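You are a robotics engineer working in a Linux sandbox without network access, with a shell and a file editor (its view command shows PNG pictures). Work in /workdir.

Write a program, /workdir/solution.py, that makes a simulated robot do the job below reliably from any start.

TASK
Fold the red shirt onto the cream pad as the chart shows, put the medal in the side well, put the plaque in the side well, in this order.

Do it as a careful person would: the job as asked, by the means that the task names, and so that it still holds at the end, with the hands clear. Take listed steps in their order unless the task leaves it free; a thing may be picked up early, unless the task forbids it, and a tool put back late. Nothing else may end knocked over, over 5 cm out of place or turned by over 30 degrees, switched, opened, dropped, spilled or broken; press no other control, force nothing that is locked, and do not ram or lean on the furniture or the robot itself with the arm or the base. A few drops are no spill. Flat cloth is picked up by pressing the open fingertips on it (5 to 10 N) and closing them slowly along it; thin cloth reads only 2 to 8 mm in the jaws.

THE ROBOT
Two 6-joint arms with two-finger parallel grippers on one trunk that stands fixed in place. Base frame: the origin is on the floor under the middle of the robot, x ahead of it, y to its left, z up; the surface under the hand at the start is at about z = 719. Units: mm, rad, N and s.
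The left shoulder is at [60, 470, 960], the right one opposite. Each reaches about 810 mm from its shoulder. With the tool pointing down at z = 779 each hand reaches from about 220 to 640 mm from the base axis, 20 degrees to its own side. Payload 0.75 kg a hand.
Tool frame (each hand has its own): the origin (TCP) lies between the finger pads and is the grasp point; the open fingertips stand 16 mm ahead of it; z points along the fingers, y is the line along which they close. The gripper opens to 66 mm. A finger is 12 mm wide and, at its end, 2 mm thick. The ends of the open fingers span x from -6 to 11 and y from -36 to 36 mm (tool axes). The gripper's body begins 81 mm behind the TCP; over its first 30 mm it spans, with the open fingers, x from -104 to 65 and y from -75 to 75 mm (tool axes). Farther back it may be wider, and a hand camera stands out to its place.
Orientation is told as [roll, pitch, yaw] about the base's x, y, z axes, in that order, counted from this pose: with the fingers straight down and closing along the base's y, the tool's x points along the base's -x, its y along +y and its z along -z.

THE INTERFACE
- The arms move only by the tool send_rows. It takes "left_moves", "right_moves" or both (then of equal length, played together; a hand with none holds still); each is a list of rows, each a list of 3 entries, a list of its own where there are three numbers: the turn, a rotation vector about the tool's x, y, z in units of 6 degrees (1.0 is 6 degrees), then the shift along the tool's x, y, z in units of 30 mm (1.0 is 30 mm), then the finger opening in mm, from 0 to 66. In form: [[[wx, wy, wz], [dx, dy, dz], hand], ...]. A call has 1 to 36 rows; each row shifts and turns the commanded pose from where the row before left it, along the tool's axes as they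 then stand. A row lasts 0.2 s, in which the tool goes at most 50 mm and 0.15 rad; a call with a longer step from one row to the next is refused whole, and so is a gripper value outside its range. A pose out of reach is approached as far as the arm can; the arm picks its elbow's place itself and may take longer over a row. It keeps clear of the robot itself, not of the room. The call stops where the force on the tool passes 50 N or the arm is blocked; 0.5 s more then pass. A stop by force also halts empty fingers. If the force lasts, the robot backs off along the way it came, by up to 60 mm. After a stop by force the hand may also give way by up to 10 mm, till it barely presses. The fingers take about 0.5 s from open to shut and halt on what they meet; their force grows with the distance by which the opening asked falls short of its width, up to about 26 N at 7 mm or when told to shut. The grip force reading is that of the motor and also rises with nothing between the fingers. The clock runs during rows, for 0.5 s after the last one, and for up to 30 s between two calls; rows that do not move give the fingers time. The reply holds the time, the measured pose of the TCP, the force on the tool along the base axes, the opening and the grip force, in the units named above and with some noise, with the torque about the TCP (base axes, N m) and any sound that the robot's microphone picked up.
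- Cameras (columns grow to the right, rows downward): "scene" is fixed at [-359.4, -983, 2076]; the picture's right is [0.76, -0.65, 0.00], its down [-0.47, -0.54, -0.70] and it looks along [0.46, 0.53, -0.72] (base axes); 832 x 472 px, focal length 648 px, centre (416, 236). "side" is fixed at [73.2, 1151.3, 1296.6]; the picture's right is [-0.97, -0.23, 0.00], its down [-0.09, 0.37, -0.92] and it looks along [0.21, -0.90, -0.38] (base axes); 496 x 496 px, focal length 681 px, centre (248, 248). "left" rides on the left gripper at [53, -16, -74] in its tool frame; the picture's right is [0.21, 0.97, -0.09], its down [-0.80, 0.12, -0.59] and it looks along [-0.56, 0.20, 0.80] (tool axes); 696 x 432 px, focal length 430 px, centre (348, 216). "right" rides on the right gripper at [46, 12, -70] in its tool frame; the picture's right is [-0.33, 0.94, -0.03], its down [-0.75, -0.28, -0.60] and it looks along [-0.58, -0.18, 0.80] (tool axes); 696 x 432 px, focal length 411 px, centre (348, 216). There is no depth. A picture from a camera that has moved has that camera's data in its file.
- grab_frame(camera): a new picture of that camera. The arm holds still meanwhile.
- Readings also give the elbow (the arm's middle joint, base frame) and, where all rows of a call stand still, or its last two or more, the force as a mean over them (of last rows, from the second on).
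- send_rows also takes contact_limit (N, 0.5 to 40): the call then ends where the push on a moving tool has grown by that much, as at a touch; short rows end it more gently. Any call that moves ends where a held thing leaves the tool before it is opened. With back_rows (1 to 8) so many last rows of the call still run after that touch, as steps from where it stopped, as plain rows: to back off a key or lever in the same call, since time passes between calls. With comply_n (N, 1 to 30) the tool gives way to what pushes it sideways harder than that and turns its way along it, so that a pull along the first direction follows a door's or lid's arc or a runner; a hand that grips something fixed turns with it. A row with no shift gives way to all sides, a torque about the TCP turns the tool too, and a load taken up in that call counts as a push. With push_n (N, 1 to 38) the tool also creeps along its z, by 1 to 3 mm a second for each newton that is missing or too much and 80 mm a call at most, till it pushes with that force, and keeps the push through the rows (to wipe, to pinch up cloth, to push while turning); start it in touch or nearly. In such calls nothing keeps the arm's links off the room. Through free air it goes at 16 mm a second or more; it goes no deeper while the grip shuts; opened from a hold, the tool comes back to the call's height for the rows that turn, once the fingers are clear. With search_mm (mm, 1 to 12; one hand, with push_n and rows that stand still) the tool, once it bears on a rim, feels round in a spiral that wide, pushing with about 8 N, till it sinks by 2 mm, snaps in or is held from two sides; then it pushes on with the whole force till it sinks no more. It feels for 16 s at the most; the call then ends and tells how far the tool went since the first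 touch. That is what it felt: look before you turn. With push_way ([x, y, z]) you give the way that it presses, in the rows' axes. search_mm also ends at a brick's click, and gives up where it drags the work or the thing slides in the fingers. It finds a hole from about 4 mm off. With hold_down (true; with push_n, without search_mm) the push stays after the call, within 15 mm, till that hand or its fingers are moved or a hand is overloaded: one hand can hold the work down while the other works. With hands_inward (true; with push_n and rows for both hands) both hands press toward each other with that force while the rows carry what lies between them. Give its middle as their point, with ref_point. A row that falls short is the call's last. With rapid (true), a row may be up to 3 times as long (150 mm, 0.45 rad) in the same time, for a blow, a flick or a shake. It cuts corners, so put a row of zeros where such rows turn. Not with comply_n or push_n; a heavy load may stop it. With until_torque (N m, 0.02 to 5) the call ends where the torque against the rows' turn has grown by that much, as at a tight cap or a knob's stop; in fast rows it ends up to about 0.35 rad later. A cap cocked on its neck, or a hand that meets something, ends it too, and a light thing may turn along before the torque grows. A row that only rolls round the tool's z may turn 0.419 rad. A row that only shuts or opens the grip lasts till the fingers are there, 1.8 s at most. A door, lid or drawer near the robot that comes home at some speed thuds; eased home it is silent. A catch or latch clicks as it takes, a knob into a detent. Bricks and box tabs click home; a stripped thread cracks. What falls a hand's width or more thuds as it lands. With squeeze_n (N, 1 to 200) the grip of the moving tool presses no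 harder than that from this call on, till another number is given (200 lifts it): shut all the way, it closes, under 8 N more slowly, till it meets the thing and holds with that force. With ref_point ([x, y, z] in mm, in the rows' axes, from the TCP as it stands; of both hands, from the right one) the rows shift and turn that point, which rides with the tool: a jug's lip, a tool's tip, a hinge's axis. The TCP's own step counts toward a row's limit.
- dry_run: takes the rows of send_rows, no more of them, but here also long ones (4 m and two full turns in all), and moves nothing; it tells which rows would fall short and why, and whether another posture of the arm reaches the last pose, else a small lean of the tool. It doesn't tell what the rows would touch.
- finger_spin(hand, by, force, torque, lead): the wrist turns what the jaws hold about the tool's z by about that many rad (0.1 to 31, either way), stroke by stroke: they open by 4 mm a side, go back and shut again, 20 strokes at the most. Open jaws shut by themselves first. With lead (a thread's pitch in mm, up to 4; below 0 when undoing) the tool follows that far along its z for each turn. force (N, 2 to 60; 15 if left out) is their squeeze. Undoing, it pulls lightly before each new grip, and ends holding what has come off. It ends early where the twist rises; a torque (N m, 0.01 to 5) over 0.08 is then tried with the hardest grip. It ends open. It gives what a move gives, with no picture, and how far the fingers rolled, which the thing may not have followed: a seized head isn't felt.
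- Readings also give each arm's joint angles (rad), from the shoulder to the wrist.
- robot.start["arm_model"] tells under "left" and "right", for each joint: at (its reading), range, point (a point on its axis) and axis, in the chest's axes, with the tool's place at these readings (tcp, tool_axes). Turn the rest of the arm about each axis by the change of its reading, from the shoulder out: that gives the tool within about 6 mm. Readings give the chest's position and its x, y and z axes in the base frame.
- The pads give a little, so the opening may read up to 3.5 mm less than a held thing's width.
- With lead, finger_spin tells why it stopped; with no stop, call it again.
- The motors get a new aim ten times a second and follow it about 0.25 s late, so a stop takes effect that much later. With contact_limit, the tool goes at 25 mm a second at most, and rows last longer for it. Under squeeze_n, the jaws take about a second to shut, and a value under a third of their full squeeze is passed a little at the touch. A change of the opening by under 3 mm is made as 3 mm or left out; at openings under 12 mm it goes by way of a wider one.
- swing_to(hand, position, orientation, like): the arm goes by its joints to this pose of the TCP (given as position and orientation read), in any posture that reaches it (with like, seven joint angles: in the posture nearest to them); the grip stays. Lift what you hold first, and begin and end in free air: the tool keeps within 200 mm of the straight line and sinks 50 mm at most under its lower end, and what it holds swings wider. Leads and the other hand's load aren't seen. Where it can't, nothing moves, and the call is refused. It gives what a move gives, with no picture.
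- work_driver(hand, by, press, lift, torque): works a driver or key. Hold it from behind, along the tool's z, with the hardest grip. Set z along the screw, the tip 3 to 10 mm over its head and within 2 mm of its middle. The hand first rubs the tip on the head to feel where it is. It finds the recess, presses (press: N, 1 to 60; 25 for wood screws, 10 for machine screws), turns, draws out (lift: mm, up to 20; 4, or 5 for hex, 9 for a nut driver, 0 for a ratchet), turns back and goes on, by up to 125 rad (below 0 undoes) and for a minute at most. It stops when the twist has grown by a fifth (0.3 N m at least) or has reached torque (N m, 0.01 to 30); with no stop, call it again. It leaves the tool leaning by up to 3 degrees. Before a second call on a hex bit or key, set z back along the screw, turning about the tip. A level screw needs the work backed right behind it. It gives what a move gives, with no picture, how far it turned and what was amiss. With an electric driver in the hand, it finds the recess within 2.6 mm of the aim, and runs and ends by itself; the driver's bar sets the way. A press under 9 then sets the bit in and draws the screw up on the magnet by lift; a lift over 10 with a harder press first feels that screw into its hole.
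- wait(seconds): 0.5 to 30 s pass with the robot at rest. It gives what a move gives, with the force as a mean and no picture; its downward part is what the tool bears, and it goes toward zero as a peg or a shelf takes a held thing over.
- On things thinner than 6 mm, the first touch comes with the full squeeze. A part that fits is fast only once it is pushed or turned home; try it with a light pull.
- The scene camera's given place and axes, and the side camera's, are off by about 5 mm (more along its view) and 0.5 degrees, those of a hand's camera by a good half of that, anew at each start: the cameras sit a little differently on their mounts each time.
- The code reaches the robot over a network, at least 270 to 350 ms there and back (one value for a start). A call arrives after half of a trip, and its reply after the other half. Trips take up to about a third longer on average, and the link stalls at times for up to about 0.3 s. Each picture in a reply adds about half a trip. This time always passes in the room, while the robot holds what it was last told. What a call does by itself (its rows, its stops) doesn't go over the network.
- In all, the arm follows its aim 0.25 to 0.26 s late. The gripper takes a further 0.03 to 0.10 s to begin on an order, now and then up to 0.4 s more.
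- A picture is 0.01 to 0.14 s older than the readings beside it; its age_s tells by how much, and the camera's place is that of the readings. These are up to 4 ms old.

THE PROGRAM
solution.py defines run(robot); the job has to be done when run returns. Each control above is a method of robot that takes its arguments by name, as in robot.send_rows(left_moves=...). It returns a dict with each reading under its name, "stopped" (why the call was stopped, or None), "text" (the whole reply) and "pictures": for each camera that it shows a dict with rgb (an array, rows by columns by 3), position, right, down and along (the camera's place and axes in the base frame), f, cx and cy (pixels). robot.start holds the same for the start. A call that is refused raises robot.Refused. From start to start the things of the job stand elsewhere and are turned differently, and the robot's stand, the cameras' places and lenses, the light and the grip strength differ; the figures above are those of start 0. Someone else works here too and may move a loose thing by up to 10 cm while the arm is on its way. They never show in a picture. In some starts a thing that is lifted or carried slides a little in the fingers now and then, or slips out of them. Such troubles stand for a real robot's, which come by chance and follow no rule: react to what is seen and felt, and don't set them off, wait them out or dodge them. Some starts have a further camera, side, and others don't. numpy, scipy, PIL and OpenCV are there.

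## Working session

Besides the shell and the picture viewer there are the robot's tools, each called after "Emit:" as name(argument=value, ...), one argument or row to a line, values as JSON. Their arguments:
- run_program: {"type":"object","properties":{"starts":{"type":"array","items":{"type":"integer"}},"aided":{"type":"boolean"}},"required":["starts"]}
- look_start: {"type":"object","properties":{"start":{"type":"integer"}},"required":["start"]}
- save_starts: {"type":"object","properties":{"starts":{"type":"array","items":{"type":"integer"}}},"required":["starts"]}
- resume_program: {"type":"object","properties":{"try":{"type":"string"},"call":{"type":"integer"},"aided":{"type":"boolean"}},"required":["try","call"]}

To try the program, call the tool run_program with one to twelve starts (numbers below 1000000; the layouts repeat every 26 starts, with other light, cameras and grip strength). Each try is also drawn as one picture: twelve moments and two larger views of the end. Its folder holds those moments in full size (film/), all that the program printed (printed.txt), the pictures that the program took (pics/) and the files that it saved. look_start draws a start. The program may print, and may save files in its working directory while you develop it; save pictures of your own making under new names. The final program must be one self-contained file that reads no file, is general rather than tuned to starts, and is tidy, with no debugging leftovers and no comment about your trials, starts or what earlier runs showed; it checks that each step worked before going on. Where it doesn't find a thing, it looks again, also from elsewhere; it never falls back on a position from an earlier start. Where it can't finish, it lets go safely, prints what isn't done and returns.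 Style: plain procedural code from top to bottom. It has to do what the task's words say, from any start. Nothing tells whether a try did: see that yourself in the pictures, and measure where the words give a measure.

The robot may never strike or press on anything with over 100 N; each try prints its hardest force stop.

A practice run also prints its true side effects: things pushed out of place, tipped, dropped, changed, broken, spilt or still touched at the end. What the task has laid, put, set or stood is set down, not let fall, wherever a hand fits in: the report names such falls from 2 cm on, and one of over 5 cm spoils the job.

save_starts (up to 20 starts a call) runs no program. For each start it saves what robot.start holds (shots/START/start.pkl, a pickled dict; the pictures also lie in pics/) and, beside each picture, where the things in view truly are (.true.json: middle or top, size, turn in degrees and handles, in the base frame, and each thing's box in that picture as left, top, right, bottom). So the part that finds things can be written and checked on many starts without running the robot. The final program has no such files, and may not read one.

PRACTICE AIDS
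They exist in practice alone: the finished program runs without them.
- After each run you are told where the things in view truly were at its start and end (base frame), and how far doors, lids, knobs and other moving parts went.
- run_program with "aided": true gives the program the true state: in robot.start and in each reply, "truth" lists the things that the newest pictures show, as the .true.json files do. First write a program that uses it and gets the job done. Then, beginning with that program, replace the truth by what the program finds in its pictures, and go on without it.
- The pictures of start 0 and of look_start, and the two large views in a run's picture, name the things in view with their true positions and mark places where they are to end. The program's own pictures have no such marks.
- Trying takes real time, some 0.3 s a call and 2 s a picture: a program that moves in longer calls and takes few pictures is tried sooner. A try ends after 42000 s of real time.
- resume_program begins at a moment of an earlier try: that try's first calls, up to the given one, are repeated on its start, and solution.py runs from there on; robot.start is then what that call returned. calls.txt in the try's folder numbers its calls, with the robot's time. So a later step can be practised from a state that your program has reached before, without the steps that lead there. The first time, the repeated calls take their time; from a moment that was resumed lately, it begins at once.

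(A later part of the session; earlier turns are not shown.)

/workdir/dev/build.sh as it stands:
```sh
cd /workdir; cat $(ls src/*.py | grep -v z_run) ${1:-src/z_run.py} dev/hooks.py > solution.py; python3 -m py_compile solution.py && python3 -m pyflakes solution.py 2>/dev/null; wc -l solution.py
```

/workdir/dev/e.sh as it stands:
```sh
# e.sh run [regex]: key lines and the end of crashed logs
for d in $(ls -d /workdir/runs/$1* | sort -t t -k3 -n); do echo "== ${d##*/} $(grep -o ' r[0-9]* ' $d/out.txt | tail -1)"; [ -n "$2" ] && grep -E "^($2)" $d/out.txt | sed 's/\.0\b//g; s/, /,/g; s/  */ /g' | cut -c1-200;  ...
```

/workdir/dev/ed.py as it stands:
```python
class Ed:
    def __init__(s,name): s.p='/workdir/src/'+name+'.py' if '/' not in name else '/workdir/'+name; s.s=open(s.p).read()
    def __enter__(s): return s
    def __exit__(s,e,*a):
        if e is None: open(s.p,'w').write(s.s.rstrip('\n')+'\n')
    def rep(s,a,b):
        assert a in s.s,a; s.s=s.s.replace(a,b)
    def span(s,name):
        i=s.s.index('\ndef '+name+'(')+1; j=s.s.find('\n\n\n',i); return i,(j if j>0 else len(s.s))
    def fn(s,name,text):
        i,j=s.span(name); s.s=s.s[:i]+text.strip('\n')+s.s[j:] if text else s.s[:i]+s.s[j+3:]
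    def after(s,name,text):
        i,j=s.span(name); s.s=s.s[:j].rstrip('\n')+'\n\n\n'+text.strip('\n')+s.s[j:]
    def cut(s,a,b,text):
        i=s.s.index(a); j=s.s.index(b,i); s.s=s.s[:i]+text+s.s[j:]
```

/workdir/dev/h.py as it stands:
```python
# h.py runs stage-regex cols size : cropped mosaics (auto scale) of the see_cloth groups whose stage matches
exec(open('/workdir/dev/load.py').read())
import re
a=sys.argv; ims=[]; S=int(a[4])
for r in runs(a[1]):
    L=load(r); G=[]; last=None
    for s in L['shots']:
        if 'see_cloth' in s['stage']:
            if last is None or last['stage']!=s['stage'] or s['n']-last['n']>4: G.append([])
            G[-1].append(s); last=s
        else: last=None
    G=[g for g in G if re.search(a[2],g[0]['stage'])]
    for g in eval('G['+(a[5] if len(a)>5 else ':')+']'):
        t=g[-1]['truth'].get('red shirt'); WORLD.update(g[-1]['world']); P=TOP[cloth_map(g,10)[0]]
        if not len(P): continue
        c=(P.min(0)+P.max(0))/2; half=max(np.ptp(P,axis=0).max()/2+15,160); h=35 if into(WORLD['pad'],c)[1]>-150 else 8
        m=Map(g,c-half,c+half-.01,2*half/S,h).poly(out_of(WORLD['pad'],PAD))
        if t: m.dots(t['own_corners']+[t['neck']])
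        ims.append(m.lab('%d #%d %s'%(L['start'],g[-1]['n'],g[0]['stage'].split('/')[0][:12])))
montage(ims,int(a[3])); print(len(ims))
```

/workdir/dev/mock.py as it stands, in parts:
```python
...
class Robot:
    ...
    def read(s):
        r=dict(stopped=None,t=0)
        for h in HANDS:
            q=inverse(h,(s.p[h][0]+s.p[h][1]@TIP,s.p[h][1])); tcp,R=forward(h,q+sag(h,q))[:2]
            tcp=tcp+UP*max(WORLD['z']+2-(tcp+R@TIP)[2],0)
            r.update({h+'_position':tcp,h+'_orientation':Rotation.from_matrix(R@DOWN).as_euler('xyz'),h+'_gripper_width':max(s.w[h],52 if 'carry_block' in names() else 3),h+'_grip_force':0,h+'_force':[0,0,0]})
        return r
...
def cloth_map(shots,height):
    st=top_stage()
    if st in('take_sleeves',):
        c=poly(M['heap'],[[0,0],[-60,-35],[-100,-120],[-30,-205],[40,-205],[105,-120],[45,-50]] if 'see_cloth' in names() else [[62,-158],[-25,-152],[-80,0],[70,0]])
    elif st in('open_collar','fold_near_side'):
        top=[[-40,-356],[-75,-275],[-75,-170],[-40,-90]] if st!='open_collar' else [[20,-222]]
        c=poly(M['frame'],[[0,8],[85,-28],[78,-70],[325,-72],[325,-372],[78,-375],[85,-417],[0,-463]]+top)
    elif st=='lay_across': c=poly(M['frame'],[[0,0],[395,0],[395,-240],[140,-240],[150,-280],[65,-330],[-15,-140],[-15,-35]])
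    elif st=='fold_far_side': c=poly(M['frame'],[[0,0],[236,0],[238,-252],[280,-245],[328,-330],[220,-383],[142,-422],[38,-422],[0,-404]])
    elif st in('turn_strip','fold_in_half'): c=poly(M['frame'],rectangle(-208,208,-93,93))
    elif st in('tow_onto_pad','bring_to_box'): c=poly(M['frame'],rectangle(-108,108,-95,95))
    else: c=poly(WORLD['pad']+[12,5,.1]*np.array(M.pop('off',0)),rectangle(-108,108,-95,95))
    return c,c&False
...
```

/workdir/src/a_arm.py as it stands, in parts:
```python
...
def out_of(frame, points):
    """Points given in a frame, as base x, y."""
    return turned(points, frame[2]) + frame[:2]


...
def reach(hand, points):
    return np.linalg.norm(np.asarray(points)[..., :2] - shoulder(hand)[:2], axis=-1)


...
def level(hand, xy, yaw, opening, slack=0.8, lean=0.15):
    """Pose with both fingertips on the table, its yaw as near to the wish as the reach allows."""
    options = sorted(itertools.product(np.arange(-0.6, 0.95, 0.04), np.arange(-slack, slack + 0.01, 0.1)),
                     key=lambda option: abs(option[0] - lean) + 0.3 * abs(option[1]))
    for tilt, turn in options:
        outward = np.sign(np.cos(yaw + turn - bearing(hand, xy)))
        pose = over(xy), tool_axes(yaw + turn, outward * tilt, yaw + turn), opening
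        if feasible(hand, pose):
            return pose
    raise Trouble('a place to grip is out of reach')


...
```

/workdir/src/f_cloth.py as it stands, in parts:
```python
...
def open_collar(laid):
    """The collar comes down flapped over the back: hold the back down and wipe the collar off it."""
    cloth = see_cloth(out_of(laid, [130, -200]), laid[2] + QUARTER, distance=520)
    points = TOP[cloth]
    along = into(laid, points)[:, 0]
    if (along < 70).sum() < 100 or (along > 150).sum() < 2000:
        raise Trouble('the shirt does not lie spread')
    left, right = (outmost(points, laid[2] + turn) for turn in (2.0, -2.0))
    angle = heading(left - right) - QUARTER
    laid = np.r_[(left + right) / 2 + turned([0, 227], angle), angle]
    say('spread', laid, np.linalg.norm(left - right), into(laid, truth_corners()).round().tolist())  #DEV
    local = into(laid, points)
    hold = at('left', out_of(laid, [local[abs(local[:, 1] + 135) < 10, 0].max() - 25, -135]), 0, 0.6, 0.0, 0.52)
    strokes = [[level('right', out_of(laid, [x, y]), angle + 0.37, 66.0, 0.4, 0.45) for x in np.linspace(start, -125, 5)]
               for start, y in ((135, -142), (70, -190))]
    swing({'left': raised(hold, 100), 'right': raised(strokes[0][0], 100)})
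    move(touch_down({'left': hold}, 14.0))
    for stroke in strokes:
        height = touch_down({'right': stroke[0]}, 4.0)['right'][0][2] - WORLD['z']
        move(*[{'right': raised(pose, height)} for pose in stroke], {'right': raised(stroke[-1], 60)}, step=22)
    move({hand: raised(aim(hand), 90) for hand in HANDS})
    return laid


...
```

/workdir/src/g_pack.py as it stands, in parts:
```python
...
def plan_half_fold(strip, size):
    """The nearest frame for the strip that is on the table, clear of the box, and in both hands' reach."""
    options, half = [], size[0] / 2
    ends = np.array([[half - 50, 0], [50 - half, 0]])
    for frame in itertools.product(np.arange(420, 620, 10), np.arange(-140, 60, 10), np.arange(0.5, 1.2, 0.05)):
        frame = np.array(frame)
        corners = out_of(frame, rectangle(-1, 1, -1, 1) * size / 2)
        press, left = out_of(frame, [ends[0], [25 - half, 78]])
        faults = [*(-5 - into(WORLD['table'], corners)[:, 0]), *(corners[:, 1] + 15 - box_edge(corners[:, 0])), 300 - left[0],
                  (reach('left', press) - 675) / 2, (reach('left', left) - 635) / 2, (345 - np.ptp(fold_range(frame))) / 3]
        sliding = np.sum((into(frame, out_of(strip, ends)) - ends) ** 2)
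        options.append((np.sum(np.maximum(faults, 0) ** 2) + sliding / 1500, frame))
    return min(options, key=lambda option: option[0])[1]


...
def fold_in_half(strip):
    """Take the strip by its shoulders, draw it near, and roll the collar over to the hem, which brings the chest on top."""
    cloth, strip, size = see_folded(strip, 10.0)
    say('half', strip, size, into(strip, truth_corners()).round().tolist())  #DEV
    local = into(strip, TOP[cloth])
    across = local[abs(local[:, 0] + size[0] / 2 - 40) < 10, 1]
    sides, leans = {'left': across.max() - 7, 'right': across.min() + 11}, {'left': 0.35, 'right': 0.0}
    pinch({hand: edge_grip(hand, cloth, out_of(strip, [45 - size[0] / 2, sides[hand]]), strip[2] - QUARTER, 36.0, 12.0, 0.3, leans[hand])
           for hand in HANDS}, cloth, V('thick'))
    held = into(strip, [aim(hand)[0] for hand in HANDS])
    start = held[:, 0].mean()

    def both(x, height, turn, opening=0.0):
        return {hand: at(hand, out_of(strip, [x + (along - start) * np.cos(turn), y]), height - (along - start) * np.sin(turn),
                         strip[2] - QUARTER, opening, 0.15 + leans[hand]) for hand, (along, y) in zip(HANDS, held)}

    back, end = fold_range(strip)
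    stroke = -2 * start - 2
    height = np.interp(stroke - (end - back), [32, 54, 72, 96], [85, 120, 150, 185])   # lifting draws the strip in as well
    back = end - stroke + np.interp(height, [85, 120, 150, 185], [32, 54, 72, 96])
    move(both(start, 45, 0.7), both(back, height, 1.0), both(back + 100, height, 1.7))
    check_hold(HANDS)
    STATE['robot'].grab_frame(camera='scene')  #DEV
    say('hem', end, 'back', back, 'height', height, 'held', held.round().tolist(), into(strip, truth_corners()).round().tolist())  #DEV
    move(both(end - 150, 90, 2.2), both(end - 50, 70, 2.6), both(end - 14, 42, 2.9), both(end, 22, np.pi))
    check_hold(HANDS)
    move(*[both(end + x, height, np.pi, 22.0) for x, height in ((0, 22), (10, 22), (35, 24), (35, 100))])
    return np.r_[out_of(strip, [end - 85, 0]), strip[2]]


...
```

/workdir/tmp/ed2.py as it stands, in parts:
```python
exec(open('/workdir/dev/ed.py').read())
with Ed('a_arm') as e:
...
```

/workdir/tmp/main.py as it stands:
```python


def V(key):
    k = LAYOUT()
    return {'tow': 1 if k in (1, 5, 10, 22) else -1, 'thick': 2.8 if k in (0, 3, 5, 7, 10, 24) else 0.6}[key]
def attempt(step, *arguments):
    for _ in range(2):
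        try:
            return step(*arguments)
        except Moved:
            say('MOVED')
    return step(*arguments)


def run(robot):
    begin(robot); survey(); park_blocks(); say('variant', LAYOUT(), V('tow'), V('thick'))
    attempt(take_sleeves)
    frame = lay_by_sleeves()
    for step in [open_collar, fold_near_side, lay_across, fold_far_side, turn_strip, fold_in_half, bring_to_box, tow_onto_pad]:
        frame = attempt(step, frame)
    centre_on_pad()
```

```bash
cd /workdir && cat > tmp/ed1.py <<'EOF'
exec(open('/workdir/dev/ed.py').read())
with Ed('g_pack') as e:
    e.rep("stroke = -2 * start - 2","stroke = -2 * start - 9")
    e.rep("(345 - np.ptp","(330 - np.ptp")
    e.rep("(reach('left', left) - 635) / 2","reach('left', left) - 635")
with Ed('a_arm') as e:
    e.rep("""    options = sorted(itertools.product(np.arange(-0.6, 0.95, 0.04), np.arange(-slack, slack + 0.01, 0.1)),
                     key=lambda option: abs(option[0] - lean) + 0.3 * abs(option[1]))
""","""    options = sorted(itertools.product(np.arange(-0.6, 0.95, 0.04), np.arange(-1.1, 1.11, 0.1)),
                     key=lambda option: abs(option[0] - lean) + 0.3 * abs(option[1]) + 9 * max(abs(option[1]) - slack, 0))
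""")
EOF
python3 tmp/ed1.py && sed -i "s/rectangle(-208,208,-93,93)/[[210,-88],[210,88],[-194,88],[-216,50],[-210,0],[-216,-55],[-200,-88]]/" dev/mock.py && python3 dev/mock.py 039 -v | grep -E 'hem|half|calls|FAIL' | cut -c1-90
```

```text
    half [499.1 -20.5   0.9] [421.9 176.1] [[-314.0, 388.0], [-314.0, 388.0], [-314.0, 388
    hem 10.0 back -315.0 height 107.10071876572974 held [[-187.0, 81.0], [-193.0, -78.0]] 
0 calls 107 rows 701 {}
    half [499.1 -20.5   0.9] [421.9 176.1] [[-314.0, 388.0], [-314.0, 388.0], [-314.0, 388
    hem 10.0 back -315.0 height 107.10071876572974 held [[-187.0, 81.0], [-193.0, -78.0]] 
1 calls 124 rows 758 {}
    half [499.1 -20.5   0.9] [421.9 176.1] [[-314.0, 388.0], [-314.0, 388.0], [-314.0, 388
    hem 10.0 back -315.0 height 107.10071876572974 held [[-187.0, 81.0], [-193.0, -78.0]] 
2 calls 116 rows 749 {}
    half [479.5 -90.1   0.6] [423.5 177.8] [[-345.0, 345.0], [-345.0, 345.0], [-345.0, 345
    hem 85.0 back -250.0 height 93.76894936368222 held [[-187.0, 82.0], [-195.0, -78.0]] [
3 calls 116 rows 732 {'turn_strip short left': -5}
    half [499.1 -20.5   0.9] [421.9 176.1] [[-314.0, 388.0], [-314.0, 388.0], [-314.0, 388
    hem 10.0 back -315.0 height 107.10071876572974 held [[-187.0, 81.0], [-193.0, -78.0]] 
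5 calls 120 rows 761 {}
    half [499.1 -20.5   0.9] [421.9 176.1] [[-314.0, 388.0], [-314.0, 388.0], [-314.0, 388
    hem 10.0 back -315.0 height 107.10071876572974 held [[-187.0, 81.0], [-193.0, -78.0]] 
7 calls 117 rows 757 {}
    half [499.1 -20.5   0.9] [421.9 176.1] [[-314.0, 388.0], [-314.0, 388.0], [-314.0, 388
    hem 10.0 back -315.0 height 107.10071876572974 held [[-187.0, 81.0], [-193.0, -78.0]] 
10 calls 121 rows 791 {}
    half [539.1  29.5   0.9] [421.9 176.1] [[-378.0, 386.0], [-378.0, 386.0], [-378.0, 386
    hem -55.0 back -380.0 height 107.10071876572974 held [[-187.0, 81.0], [-193.0, -78.0]]
17 calls 115 rows 749 {'lay_by_sleeves short right': -22}
    half [489.2 -50.9   0.8] [423.1 176.5] [[-323.0, 371.0], [-323.0, 371.0], [-323.0, 371
    hem 45.0 back -280.0 height 105.79880973493056 held [[-186.0, 82.0], [-194.0, -77.0]] 
20 calls 108 rows 704 {'lay_by_sleeves short right': -48}
    half [479.5 -90.1   0.6] [423.5 177.8] [[-345.0, 345.0], [-345.0, 345.0], [-345.0, 345
    hem 85.0 back -250.0 height 93.76894936368222 held [[-187.0, 82.0], [-195.0, -78.0]] [
22 calls 124 rows 741 {'turn_strip short left': -7}
FAIL a place to grip is out of reach [('attempt', 9), ('open_collar', 170), ('level', 200)
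24 calls 47 rows 263 {'lay_by_sleeves short right': -100}
    half [489.2 -50.9   0.8] [423.1 176.5] [[-323.0, 371.0], [-323.0, 371.0], [-323.0, 371
    hem 45.0 back -280.0 height 105.79880973493056 held [[-186.0, 82.0], [-194.0, -77.0]] 
25 calls 116 rows 728 {}
```

```bash
cd /workdir && cat > tmp/ed1.py <<'EOF'
exec(open('/workdir/dev/ed.py').read())
with Ed('f_cloth') as e:
    e.rep("""    strokes = [[level('right', out_of(laid, [x, y]), angle + 0.37, 66.0, 0.4, 0.45) for x in np.linspace(start, -125, 5)]
               for start, y in ((135, -142), (70, -190))]
""","""    behind = next(x for x in range(135, -200, -3) if reach('right', out_of(laid, [x, -145])) < 697)
    strokes = [[level('right', out_of(laid, [x, y]), angle + 0.37, 66.0, 0.4, 0.45) for x in np.linspace(start, -125, 5)]
               for start, y in ((behind, -145), (70, -190))]
""")
EOF
python3 tmp/ed1.py && python3 dev/mock.py 039_start24 && sh dev/build.sh tmp/main.py
```

```text
24 calls 118 rows 745 {'lay_by_sleeves short right': -100}
1365 solution.py
```

Emit:
run_program(
  starts=[0,1,3,5,7,8,10,12,17,20,22,24],
  aided=true,
)

```text
start 0: the program ran to its end; ended at 362 s after 192 calls; force stops 0; side effects: none; picture: runs/048_start0/film.png
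truly, at the start (base frame, mm): red shirt middle [338.0, -97.0, 741.0], its own corners (two of the hem, then the upper outer ends) [[286.0, -117.0, 722.0], [342.0, -92.0, 721.0], [366.0, -161.0, 720.0], [302.0, 21.0, 721.0]], the middle of its top edge [386.0, -65.0, 721.0], 22% lying open; medal middle [260.0, -348.0, 728.0], turned -116.0 degrees; side well top [426.0, 289.0, 725.0], turned -94.0 degrees; plaque middle [420.0, -305.0, 728.0], turned 114.0 degrees; shadow box middle [434.0, 399.0, 735.0], turned -94.0 degrees; folding chart middle [847.0, -248.0, 852.0], turned -98.0 degrees
truly, at the end (base frame, mm): red shirt middle [430.0, 464.0, 751.0], its own corners (two of the hem, then the upper outer ends) [[533.0, 492.0, 746.0], [502.0, 421.0, 748.0], [433.0, 449.0, 742.0], [471.0, 443.0, 761.0]], the middle of its top edge [529.0, 459.0, 739.0], 27% lying open; medal middle [270.0, -481.0, 728.0], turned -97.0 degrees; side well top [426.0, 289.0, 725.0], turned -94.0 degrees; plaque middle [376.0, -495.0, 728.0], turned 83.0 degrees; pad middle [437.0, 442.0, 733.0]; spray bottle trigger middle [496.0, -743.0, 1084.0], turned to -0.0 degrees (shut 0.0, open 20.0); shadow box middle [434.0, 399.0, 735.0], turned -94.0 degrees; spray bottle middle [517.0, -772.0, 994.0], turned -54.0 degrees
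truly, parts that move: spray bottle trigger turns from 0 (shut) to 20 (open) degrees: -0 at the start, -0 to -0 on the way, -0 at the end; white frame strut turns from 0 (shut) to 38 (open) degrees: 38.4 at the start, 38.4 to 38.4 on the way, 38.4 at the end

start 1: the program ran to its end; ended at 348 s after 187 calls; force stops 0; side effects: none; picture: runs/048_start1/film.png
truly, at the start (base frame, mm): red shirt middle [354.0, -26.0, 742.0], its own corners (two of the hem, then the upper outer ends) [[301.0, -45.0, 723.0], [358.0, -21.0, 722.0], [380.0, -91.0, 721.0], [321.0, 92.0, 721.0]], the middle of its top edge [403.0, 4.0, 722.0], 22% lying open; medal middle [426.0, -229.0, 730.0], turned -90.0 degrees; side well top [427.0, 333.0, 726.0], turned -92.0 degrees; plaque middle [267.0, -283.0, 729.0], turned 63.0 degrees
truly, at the end (base frame, mm): red shirt middle [434.0, 483.0, 751.0], its own corners (two of the hem, then the upper outer ends) [[539.0, 517.0, 748.0], [543.0, 458.0, 752.0], [413.0, 436.0, 754.0], [459.0, 462.0, 749.0]], the middle of its top edge [532.0, 486.0, 748.0], 27% lying open; medal middle [265.0, -436.0, 730.0], turned -96.0 degrees; side well top [427.0, 333.0, 726.0], turned -92.0 degrees; plaque middle [375.0, -446.0, 729.0], turned 84.0 degrees; pad middle [431.0, 486.0, 734.0]; shadow box middle [430.0, 443.0, 736.0], turned -92.0 degrees
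truly, parts that move: white frame strut turns from 0 (shut) to 38 (open) degrees: 38.4 at the start, 38.4 to 38.4 on the way, 38.4 at the end

start 3: the program ran to its end; ended at 379 s after 200 calls; force stops 0; side effects: none; picture: runs/048_start3/film.png
truly, at the start (base frame, mm): red shirt middle [361.0, -196.0, 749.0], its own corners (two of the hem, then the upper outer ends) [[306.0, -208.0, 730.0], [366.0, -191.0, 729.0], [379.0, -263.0, 729.0], [342.0, -74.0, 729.0]], the middle of its top edge [413.0, -171.0, 729.0], 22% lying open; medal middle [348.0, -421.0, 736.0], turned -106.0 degrees; side well top [385.0, 168.0, 733.0], turned -92.0 degrees; plaque middle [464.0, -389.0, 736.0], turned -51.0 degrees; shadow box middle [389.0, 278.0, 743.0], turned -92.0 degrees; pad middle [391.0, 321.0, 741.0]
truly, at the end (base frame, mm): red shirt middle [360.0, 355.0, 764.0], its own corners (two of the hem, then the upper outer ends) [[476.0, 355.0, 747.0], [436.0, 358.0, 757.0], [397.0, 416.0, 757.0], [345.0, 317.0, 789.0]], the middle of its top edge [468.0, 331.0, 759.0], 24% lying open; medal middle [291.0, -562.0, 736.0], turned -89.0 degrees; side well top [385.0, 168.0, 733.0], turned -92.0 degrees; plaque middle [397.0, -557.0, 736.0], turned -88.0 degrees; pad middle [391.0, 321.0, 741.0]; shadow box middle [389.0, 278.0, 743.0], turned -92.0 degrees; large picture frame middle [673.0, 390.0, 735.0], turned 94.0 degrees; grey frame glass middle [673.0, 390.0, 734.0], turned 94.0 degrees; spotted backing board middle [673.0, 390.0, 732.0], turned 94.0 degrees
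truly, parts that move: white frame strut turns from 0 (shut) to 38 (open) degrees: 38.4 at the start, 38.4 to 38.4 on the way, 38.4 at the end; spray bottle trigger turns from 0 (shut) to 20 (open) degrees: -0 at the start, -0 to -0 on the way, -0 at the end

start 5: the program ran to its end; ended at 398 s after 205 calls; force stops 0; side effects: none; picture: runs/048_start5/film.png
truly, at the start (base frame, mm): red shirt middle [400.0, 58.0, 735.0], its own corners (two of the hem, then the upper outer ends) [[347.0, 41.0, 716.0], [405.0, 63.0, 715.0], [425.0, -7.0, 714.0], [370.0, 177.0, 715.0]], the middle of its top edge [450.0, 87.0, 715.0], 22% lying open; medal middle [268.0, -232.0, 723.0], turned -74.0 degrees; side well top [491.0, 334.0, 719.0], turned -103.0 degrees; plaque middle [396.0, -284.0, 722.0], turned -86.0 degrees
truly, at the end (base frame, mm): red shirt middle [522.0, 484.0, 744.0], its own corners (two of the hem, then the upper outer ends) [[631.0, 508.0, 741.0], [621.0, 414.0, 746.0], [497.0, 484.0, 736.0], [529.0, 441.0, 747.0]], the middle of its top edge [611.0, 442.0, 737.0], 27% lying open; medal middle [261.0, -413.0, 723.0], turned -103.0 degrees; side well top [491.0, 334.0, 719.0], turned -103.0 degrees; plaque middle [368.0, -436.0, 722.0], turned -102.0 degrees; spray bottle trigger middle [472.0, -702.0, 1079.0], turned to -0.0 degrees (shut 0.0, open 20.0); pad middle [526.0, 483.0, 727.0]; shadow box middle [516.0, 441.0, 729.0], turned -103.0 degrees; spray bottle middle [477.0, -738.0, 988.0], turned -82.0 degrees
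truly, parts that move: spray bottle trigger turns from 0 (shut) to 20 (open) degrees: -0 at the start, -0 to -0 on the way, -0 at the end; white frame strut turns from 0 (shut) to 38 (open) degrees: 38.4 at the start, 38.4 to 38.4 on the way, 38.4 at the end

start 7: the program ran to its end; ended at 383 s after 191 calls; force stops 0; side effects: none; picture: runs/048_start7/film.png
truly, at the start (base frame, mm): red shirt middle [350.0, 160.0, 738.0], its own corners (two of the hem, then the upper outer ends) [[295.0, 149.0, 719.0], [355.0, 165.0, 717.0], [367.0, 92.0, 717.0], [334.0, 282.0, 717.0]], the middle of its top edge [403.0, 183.0, 718.0], 22% lying open; medal middle [244.0, -200.0, 726.0], turned -119.0 degrees; side well top [393.0, 459.0, 722.0], turned -99.0 degrees; plaque middle [400.0, -154.0, 725.0], turned 161.0 degrees; shadow box middle [411.0, 568.0, 732.0], turned -99.0 degrees; pad middle [418.0, 611.0, 730.0]
truly, at the end (base frame, mm): red shirt middle [399.0, 630.0, 749.0], its own corners (two of the hem, then the upper outer ends) [[498.0, 648.0, 739.0], [463.0, 567.0, 738.0], [354.0, 574.0, 756.0], [436.0, 595.0, 739.0]], the middle of its top edge [502.0, 590.0, 736.0], 27% lying open; medal middle [266.0, -312.0, 726.0], turned -97.0 degrees; side well top [393.0, 459.0, 722.0], turned -99.0 degrees; plaque middle [373.0, -326.0, 725.0], turned 81.0 degrees; spray bottle middle [560.0, -674.0, 991.0], turned -4.0 degrees; pad middle [419.0, 611.0, 730.0]; shadow box middle [411.0, 568.0, 732.0], turned -99.0 degrees
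truly, parts that move: white frame strut turns from 0 (shut) to 38 (open) degrees: 38.4 at the start, 38.4 to 38.4 on the way, 38.4 at the end

start 8: the program ran to its end; ended at 365 s after 190 calls; force stops 0; side effects: none; picture: runs/048_start8/film.png
truly, at the start (base frame, mm): red shirt middle [399.0, -20.0, 746.0], its own corners (two of the hem, then the upper outer ends) [[344.0, -24.0, 727.0], [405.0, -16.0, 726.0], [408.0, -90.0, 726.0], [400.0, 103.0, 726.0]], the middle of its top edge [455.0, -4.0, 726.0], 22% lying open; medal middle [324.0, -254.0, 735.0], turned -107.0 degrees; side well top [395.0, 351.0, 730.0], turned -89.0 degrees; plaque middle [437.0, -257.0, 733.0], turned -157.0 degrees; shadow box middle [392.0, 461.0, 740.0], turned -89.0 degrees
truly, at the end (base frame, mm): red shirt middle [371.0, 525.0, 756.0], its own corners (two of the hem, then the upper outer ends) [[480.0, 571.0, 754.0], [469.0, 504.0, 752.0], [365.0, 540.0, 747.0], [388.0, 479.0, 758.0]], the middle of its top edge [472.0, 510.0, 752.0], 25% lying open; medal middle [285.0, -427.0, 735.0], turned 179.0 degrees; side well top [395.0, 351.0, 730.0], turned -89.0 degrees; plaque middle [387.0, -426.0, 733.0], turned 90.0 degrees; pad middle [392.0, 504.0, 738.0]; shadow box liner middle [391.0, 504.0, 732.0], turned -89.0 degrees; shadow box middle [392.0, 461.0, 740.0], turned -89.0 degrees
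truly, parts that move: spray bottle trigger turns from 0 (shut) to 20 (open) degrees: -0 at the start, -0 to -0 on the way, -0 at the end; white frame strut turns from 0 (shut) to 38 (open) degrees: 38.4 at the start, 38.4 to 38.4 on the way, 38.4 at the end

start 10: the program ran to its end; ended at 83 s after 45 calls; force stops 0; side effects: none; picture: runs/048_start10/film.png
truly, at the start (base frame, mm): red shirt middle [467.0, 54.0, 734.0], its own corners (two of the hem, then the upper outer ends) [[420.0, 24.0, 715.0], [470.0, 60.0, 714.0], [507.0, -3.0, 713.0], [408.0, 162.0, 714.0]], the middle of its top edge [507.0, 94.0, 714.0], 22% lying open; medal middle [409.0, -233.0, 723.0], turned -64.0 degrees; side well top [412.0, 411.0, 718.0], turned -70.0 degrees; plaque middle [588.0, -181.0, 721.0], turned 99.0 degrees; shadow box middle [374.0, 514.0, 728.0], turned -70.0 degrees; pad middle [359.0, 555.0, 726.0]
truly, at the end (base frame, mm): red shirt middle [467.0, 54.0, 734.0], its own corners (two of the hem, then the upper outer ends) [[420.0, 24.0, 715.0], [470.0, 60.0, 714.0], [507.0, -3.0, 713.0], [408.0, 162.0, 714.0]], the middle of its top edge [507.0, 94.0, 714.0], 22% lying open; medal middle [385.0, -370.0, 723.0], turned -81.0 degrees; side well top [412.0, 411.0, 718.0], turned -70.0 degrees; plaque middle [678.0, -159.0, 721.0], turned 98.0 degrees; shadow box middle [374.0, 514.0, 728.0], turned -70.0 degrees; pad middle [359.0, 555.0, 726.0]
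crashed

start 12: the program ran to its end; ended at 352 s after 182 calls; force stops 0; side effects: none; picture: runs/048_start12/film.png
truly, at the start (base frame, mm): red shirt middle [414.0, 35.0, 749.0], its own corners (two of the hem, then the upper outer ends) [[363.0, 13.0, 730.0], [419.0, 41.0, 729.0], [446.0, -28.0, 729.0], [373.0, 151.0, 729.0]], the middle of its top edge [461.0, 69.0, 729.0], 22% lying open; medal middle [425.0, -251.0, 736.0], turned -93.0 degrees; side well top [476.0, 341.0, 734.0], turned -100.0 degrees; plaque middle [254.0, -218.0, 736.0], turned -84.0 degrees; shadow box middle [495.0, 450.0, 744.0], turned -100.0 degrees; pad middle [502.0, 492.0, 742.0]
truly, at the end (base frame, mm): red shirt middle [481.0, 519.0, 760.0], its own corners (two of the hem, then the upper outer ends) [[598.0, 533.0, 757.0], [553.0, 449.0, 747.0], [493.0, 568.0, 759.0], [493.0, 487.0, 755.0]], the middle of its top edge [577.0, 486.0, 748.0], 25% lying open; medal middle [277.0, -373.0, 736.0], turned -104.0 degrees; side well top [476.0, 341.0, 734.0], turned -100.0 degrees; plaque middle [379.0, -393.0, 736.0], turned -101.0 degrees; spray bottle middle [504.0, -678.0, 1002.0], turned -57.0 degrees; pad middle [503.0, 492.0, 742.0]; shadow box middle [495.0, 450.0, 744.0], turned -100.0 degrees
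truly, parts that move: white frame strut turns from 0 (shut) to 38 (open) degrees: 38.4 at the start, 38.4 to 38.4 on the way, 38.4 at the end

start 17: the program ran to its end; ended at 239 s after 125 calls; force stops 0; side effects: none; picture: runs/048_start17/film.png
truly, at the start (base frame, mm): red shirt middle [491.0, 34.0, 747.0], its own corners (two of the hem, then the upper outer ends) [[458.0, -11.0, 728.0], [492.0, 41.0, 727.0], [550.0, -4.0, 726.0], [397.0, 113.0, 727.0]], the middle of its top edge [514.0, 87.0, 727.0], 22% lying open; medal middle [444.0, -271.0, 736.0], turned -47.0 degrees; side well top [402.0, 383.0, 731.0], turned -73.0 degrees; plaque middle [649.0, -212.0, 734.0], turned 84.0 degrees
truly, at the end (base frame, mm): red shirt middle [492.0, -80.0, 730.0], its own corners (two of the hem, then the upper outer ends) [[385.0, 130.0, 738.0], [581.0, 161.0, 738.0], [712.0, -149.0, 729.0], [496.0, -206.0, 735.0]], the middle of its top edge [500.0, -278.0, 727.0], 78% lying open; medal middle [461.0, -377.0, 736.0], turned -76.0 degrees; plaque middle [565.0, -353.0, 734.0], turned -76.0 degrees; shadow box middle [370.0, 489.0, 741.0], turned -73.0 degrees; pad middle [358.0, 530.0, 739.0]; spray bottle trigger middle [869.0, -562.0, 1091.0], turned to -0.0 degrees (shut 0.0, open 20.0)
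truly, parts that move: spray bottle trigger turns from 0 (shut) to 20 (open) degrees: -0 at the start, -0 to -0 on the way, -0 at the end; white frame strut turns from 0 (shut) to 38 (open) degrees: 38.4 at the start, 38.4 to 38.4 on the way, 38.4 at the end
crashed

start 20: the program ran to its end; ended at 343 s after 175 calls; force stops 0; side effects: none; picture: runs/048_start20/film.png
truly, at the start (base frame, mm): red shirt middle [392.0, -164.0, 735.0], its own corners (two of the hem, then the upper outer ends) [[336.0, -162.0, 716.0], [398.0, -161.0, 715.0], [392.0, -234.0, 714.0], [406.0, -42.0, 715.0]], the middle of its top edge [449.0, -155.0, 715.0], 22% lying open; medal middle [351.0, -366.0, 722.0], turned -94.0 degrees; side well top [519.0, 235.0, 719.0], turned -101.0 degrees; plaque middle [482.0, -394.0, 721.0], turned 78.0 degrees
truly, at the end (base frame, mm): red shirt middle [528.0, 409.0, 747.0], its own corners (two of the hem, then the upper outer ends) [[601.0, 448.0, 733.0], [590.0, 351.0, 733.0], [501.0, 346.0, 741.0], [527.0, 353.0, 755.0]], the middle of its top edge [629.0, 415.0, 737.0], 24% lying open; medal middle [262.0, -517.0, 722.0], turned -103.0 degrees; side well top [519.0, 235.0, 719.0], turned -101.0 degrees; plaque middle [360.0, -542.0, 721.0], turned 79.0 degrees; pad middle [550.0, 386.0, 727.0]; shadow box liner middle [549.0, 386.0, 721.0], turned -101.0 degrees; shadow box middle [540.0, 344.0, 729.0], turned -101.0 degrees; spray bottle trigger middle [499.0, -798.0, 1078.0], turned to -0.0 degrees (shut 0.0, open 20.0)
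truly, parts that move: spray bottle trigger turns from 0 (shut) to 20 (open) degrees: -0 at the start, -0 to -0 on the way, -0 at the end

start 22: the program ran to its end; ended at 371 s after 198 calls; force stops 0; side effects: none; picture: runs/048_start22/film.png
truly, at the start (base frame, mm): red shirt middle [394.0, -115.0, 747.0], its own corners (two of the hem, then the upper outer ends) [[340.0, -129.0, 728.0], [399.0, -110.0, 727.0], [415.0, -181.0, 727.0], [371.0, 6.0, 727.0]], the middle of its top edge [446.0, -88.0, 727.0], 22% lying open; medal middle [222.0, -353.0, 735.0], turned -83.0 degrees; side well top [433.0, 174.0, 731.0], turned -95.0 degrees; plaque middle [333.0, -424.0, 735.0], turned 118.0 degrees; shadow box middle [442.0, 284.0, 741.0], turned -95.0 degrees
truly, at the end (base frame, mm): red shirt middle [430.0, 333.0, 756.0], its own corners (two of the hem, then the upper outer ends) [[547.0, 356.0, 757.0], [547.0, 283.0, 760.0], [448.0, 394.0, 757.0], [443.0, 296.0, 759.0]], the middle of its top edge [515.0, 336.0, 758.0], 28% lying open; medal middle [279.0, -518.0, 735.0], turned -100.0 degrees; side well top [433.0, 174.0, 731.0], turned -95.0 degrees; plaque middle [386.0, -537.0, 735.0], turned 80.0 degrees; pad middle [446.0, 327.0, 739.0]; shadow box middle [442.0, 284.0, 741.0], turned -95.0 degrees; spray bottle middle [470.0, -823.0, 1000.0], turned -76.0 degrees
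Carrying the medal: a move was stopped in row 9 (right hand): the held thing left the tool; the commanded pose is now the measured one

start 24: the program ran to its end; ended at 390 s after 205 calls; force stops 0; side effects: none; picture: runs/048_start24/film.png
truly, at the start (base frame, mm): red shirt middle [517.0, 45.0, 735.0], its own corners (two of the hem, then the upper outer ends) [[466.0, 22.0, 716.0], [521.0, 51.0, 715.0], [549.0, -17.0, 715.0], [473.0, 160.0, 715.0]], the middle of its top edge [563.0, 80.0, 715.0], 22% lying open; medal middle [389.0, -242.0, 722.0], turned -114.0 degrees; side well top [562.0, 307.0, 719.0], turned -93.0 degrees; plaque middle [538.0, -277.0, 722.0], turned -96.0 degrees
truly, at the end (base frame, mm): red shirt middle [542.0, 480.0, 746.0], its own corners (two of the hem, then the upper outer ends) [[665.0, 506.0, 739.0], [615.0, 418.0, 744.0], [502.0, 431.0, 742.0], [544.0, 460.0, 749.0]], the middle of its top edge [630.0, 408.0, 736.0], 27% lying open; medal middle [326.0, -434.0, 722.0], turned 174.0 degrees; side well top [562.0, 307.0, 719.0], turned -93.0 degrees; plaque middle [432.0, -445.0, 722.0], turned -95.0 degrees; pad middle [570.0, 460.0, 727.0]; shadow box middle [568.0, 417.0, 729.0], turned -93.0 degrees; shadow box liner middle [570.0, 460.0, 721.0], turned -93.0 degrees
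truly, parts that move: white frame strut turns from 0 (shut) to 38 (open) degrees: 38.5 at the start, 38.5 to 38.5 on the way, 38.5 at the end
```

```bash
cd /workdir && sh dev/e.sh 048 'variant|onpad' && cat > dev/w.sh <<'EOF'
# w.sh run: pinch widths by stage
for d in $(ls -d /workdir/runs/$1* | sort -t t -k3 -n); do echo "${d##*t} $(grep -E '/pinch \|' $d/out.txt | sed -E 's/^#[0-9]+ t[0-9]+ r[0-9]+ ([a-z_]{1,9})[a-z_\/]* /\1:/; s/\| ([lr]) \[[^w]*w/\1/g; s/ //g' | awk -F: '{printf "%s%s", ($1==p ? ">" : " "$1":"), $2; p=$1}')"; done
EOF
sh dev/w.sh 048; python3 dev/h.py 048 'fold_far|fold_in|tow|centre' 8 235
```

```text
== 048_start0  r2223 
variant 0 -1 2.8
onpad [-9.64 22.27] -6.302535746439024 [202.54 189.25] [[85,58],[60,-15],[-11,8],[27,5],[84,25]]
== 048_start1  r2064 
variant 1 1 0.6
onpad [ 7.39 -0.55] 1.7188733853925093 [202.37 184.6 ] [[108,31],[113,-28],[-16,-52],[29,-25],[102,0]]
== 048_start3  r2262 
variant 3 -1 2.8
onpad [-23.25 38.4 ] -13.17802928800891 [209.08 174.52] [[87,42],[47,43],[5,99],[-42,-2],[80,18]]
== 048_start5  r2326 
variant 5 1 2.8
onpad [0.44 0.53] 3.81666561775622e-14 [204.67 197.01] [[99,46],[110,-48],[-26,-7],[15,-42],[94,-23]]
== 048_start7  r2198 
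variant 7 -1 2.8
onpad [-17.09 19.43] -7.44845133670067 [211.62 182.8 ] [[66,51],[46,-35],[-63,-47],[14,-12],[80,-6]]
== 048_start8  r2181 
variant 8 -1 0.6
onpad [-18.4 20.62] -6.875493541569846 [200.21 176.84] [[91,67],[79,0],[-25,38],[-3,-23],[82,6]]
== 048_start10  r 
#44 t83 r128 park_blocks/seek_block/look/swing | r [ 600 -176  327] e[ 5  1 -5] F[6 4 3] w66.0 
#45 shot 19 right park_blocks/seek_block/look S [[420,24,715],[470,60,714],[507,-3,713],[408,162,714],[507,94,714]] top 777
<run_path>.Trouble: the plaque is out of reach
== 048_start12  r2074 
variant 12 -1 0.6
onpad [-24.21 20.44] -9.167324722093143 [195.27 183.77] [[77,64],[48,-27],[-33,79],[-18,-0],[65,14]]
== 048_start17  r 
variant 17 -1 0.6
#125 shot 39 right fold_far_side/see_cloth/look S [[385,130,738],[581,161,738],[712,-149,729],[496,-206,735],[500,-278,727]] top 753
far [339.79 138.07   0.1 ] collar 112.60839654669408 D,B [[241.0, -0.0], [356.0, -305.0]] [[44.0, -12.0], [242.0, -0.0], [343.0, -321.0], [123.0, -357.0], [120.0, -429.0]]
<run_path>.Trouble: a place to grip is out of reach
== 048_start20  r1845 
variant 20 -1 0.6
onpad [-24.11 16.76] -11.459155902616438 [190.91 180.84] [[44,63],[50,-34],[-37,-55],[-12,-43],[77,36]]
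== 048_start22  r1975 
variant 22 1 0.6
onpad [-5.21 1.16] -4.583662361046552 [220.74 186.3 ] [[98,40],[105,-33],[-4,69],[-0,-29],[68,17]]
== 048_start24  r2223 
variant 24 -1 2.8
onpad [-21.45 20.98] -21.19943841984044 [205.37 186.59] [[92,53],[47,-37],[-66,-30],[-26,1],[63,-46]]
0  take_slee:l2.8>r2.4 fold_near:l2.1r2.4 lay_acros:l3.5r3.5 fold_far_:l2.8r1.8 fold_in_h:l2.4r3.1>l3.1 tow_onto_:l4.2>l5.6
1  take_slee:l2.8>r2.8 fold_near:l2.9r2.3 lay_acros:l4.0r3.5 fold_far_:l2.4r1.9 fold_in_h:l3.2r3.2 tow_onto_:l6.1
3  take_slee:l2.2>r2.2 fold_near:l1.8r2.4 lay_acros:l2.4r3.7>l2.4>l2.9 fold_far_:l0.0r2.2>l2.2 fold_in_h:l2.9r3.5 tow_onto_:l3.3>l2.6>l4.6
5  take_slee:l2.5>r2.7 fold_near:l2.1r2.6 lay_acros:l3.6r3.2 fold_far_:l2.5r2.3 fold_in_h:l1.8r3.1>l2.2>l2.0 tow_onto_:l6.0
7  take_slee:l2.6>r2.2 fold_near:l2.2r2.6 lay_acros:l4.5r3.2 fold_far_:l2.2r2.9 fold_in_h:l2.6r2.2>l2.9r3.5 tow_onto_:l5.8
8  take_slee:l2.7>r2.7 fold_near:l2.3r2.3 lay_acros:l3.6r3.6 fold_far_:l3.1r2.1 fold_in_h:l0.0r3.4>l3.4 tow_onto_:l7.6
10 
12  take_slee:l2.9>r3.4 fold_near:l2.3r2.8 lay_acros:l4.3r4.8 fold_far_:l2.4r2.4 fold_in_h:l3.1r2.4 tow_onto_:l6.6
17  take_slee:l2.5>r2.3 fold_near:l2.0r2.0 lay_acros:l4.0r3.8
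20  take_slee:l2.3>r2.6 fold_near:l2.3r2.9 lay_acros:l3.2r3.8 fold_far_:l2.3r2.3 fold_in_h:l3.2r4.1 tow_onto_:l6.1
22  take_slee:l2.7>r2.9 fold_near:l1.4r2.2 lay_acros:l3.2r3.8 fold_far_:l2.3r2.3 fold_in_h:l2.2r3.1 tow_onto_:l7.0
24  take_slee:l2.3>r2.3 fold_near:l2.0r2.0 lay_acros:l2.7r3.5>l3.5 fold_far_:l2.3r2.7 fold_in_h:l2.7r3.1>l5.1 tow_onto_:l3.9>l3.5>l2.3
41
```

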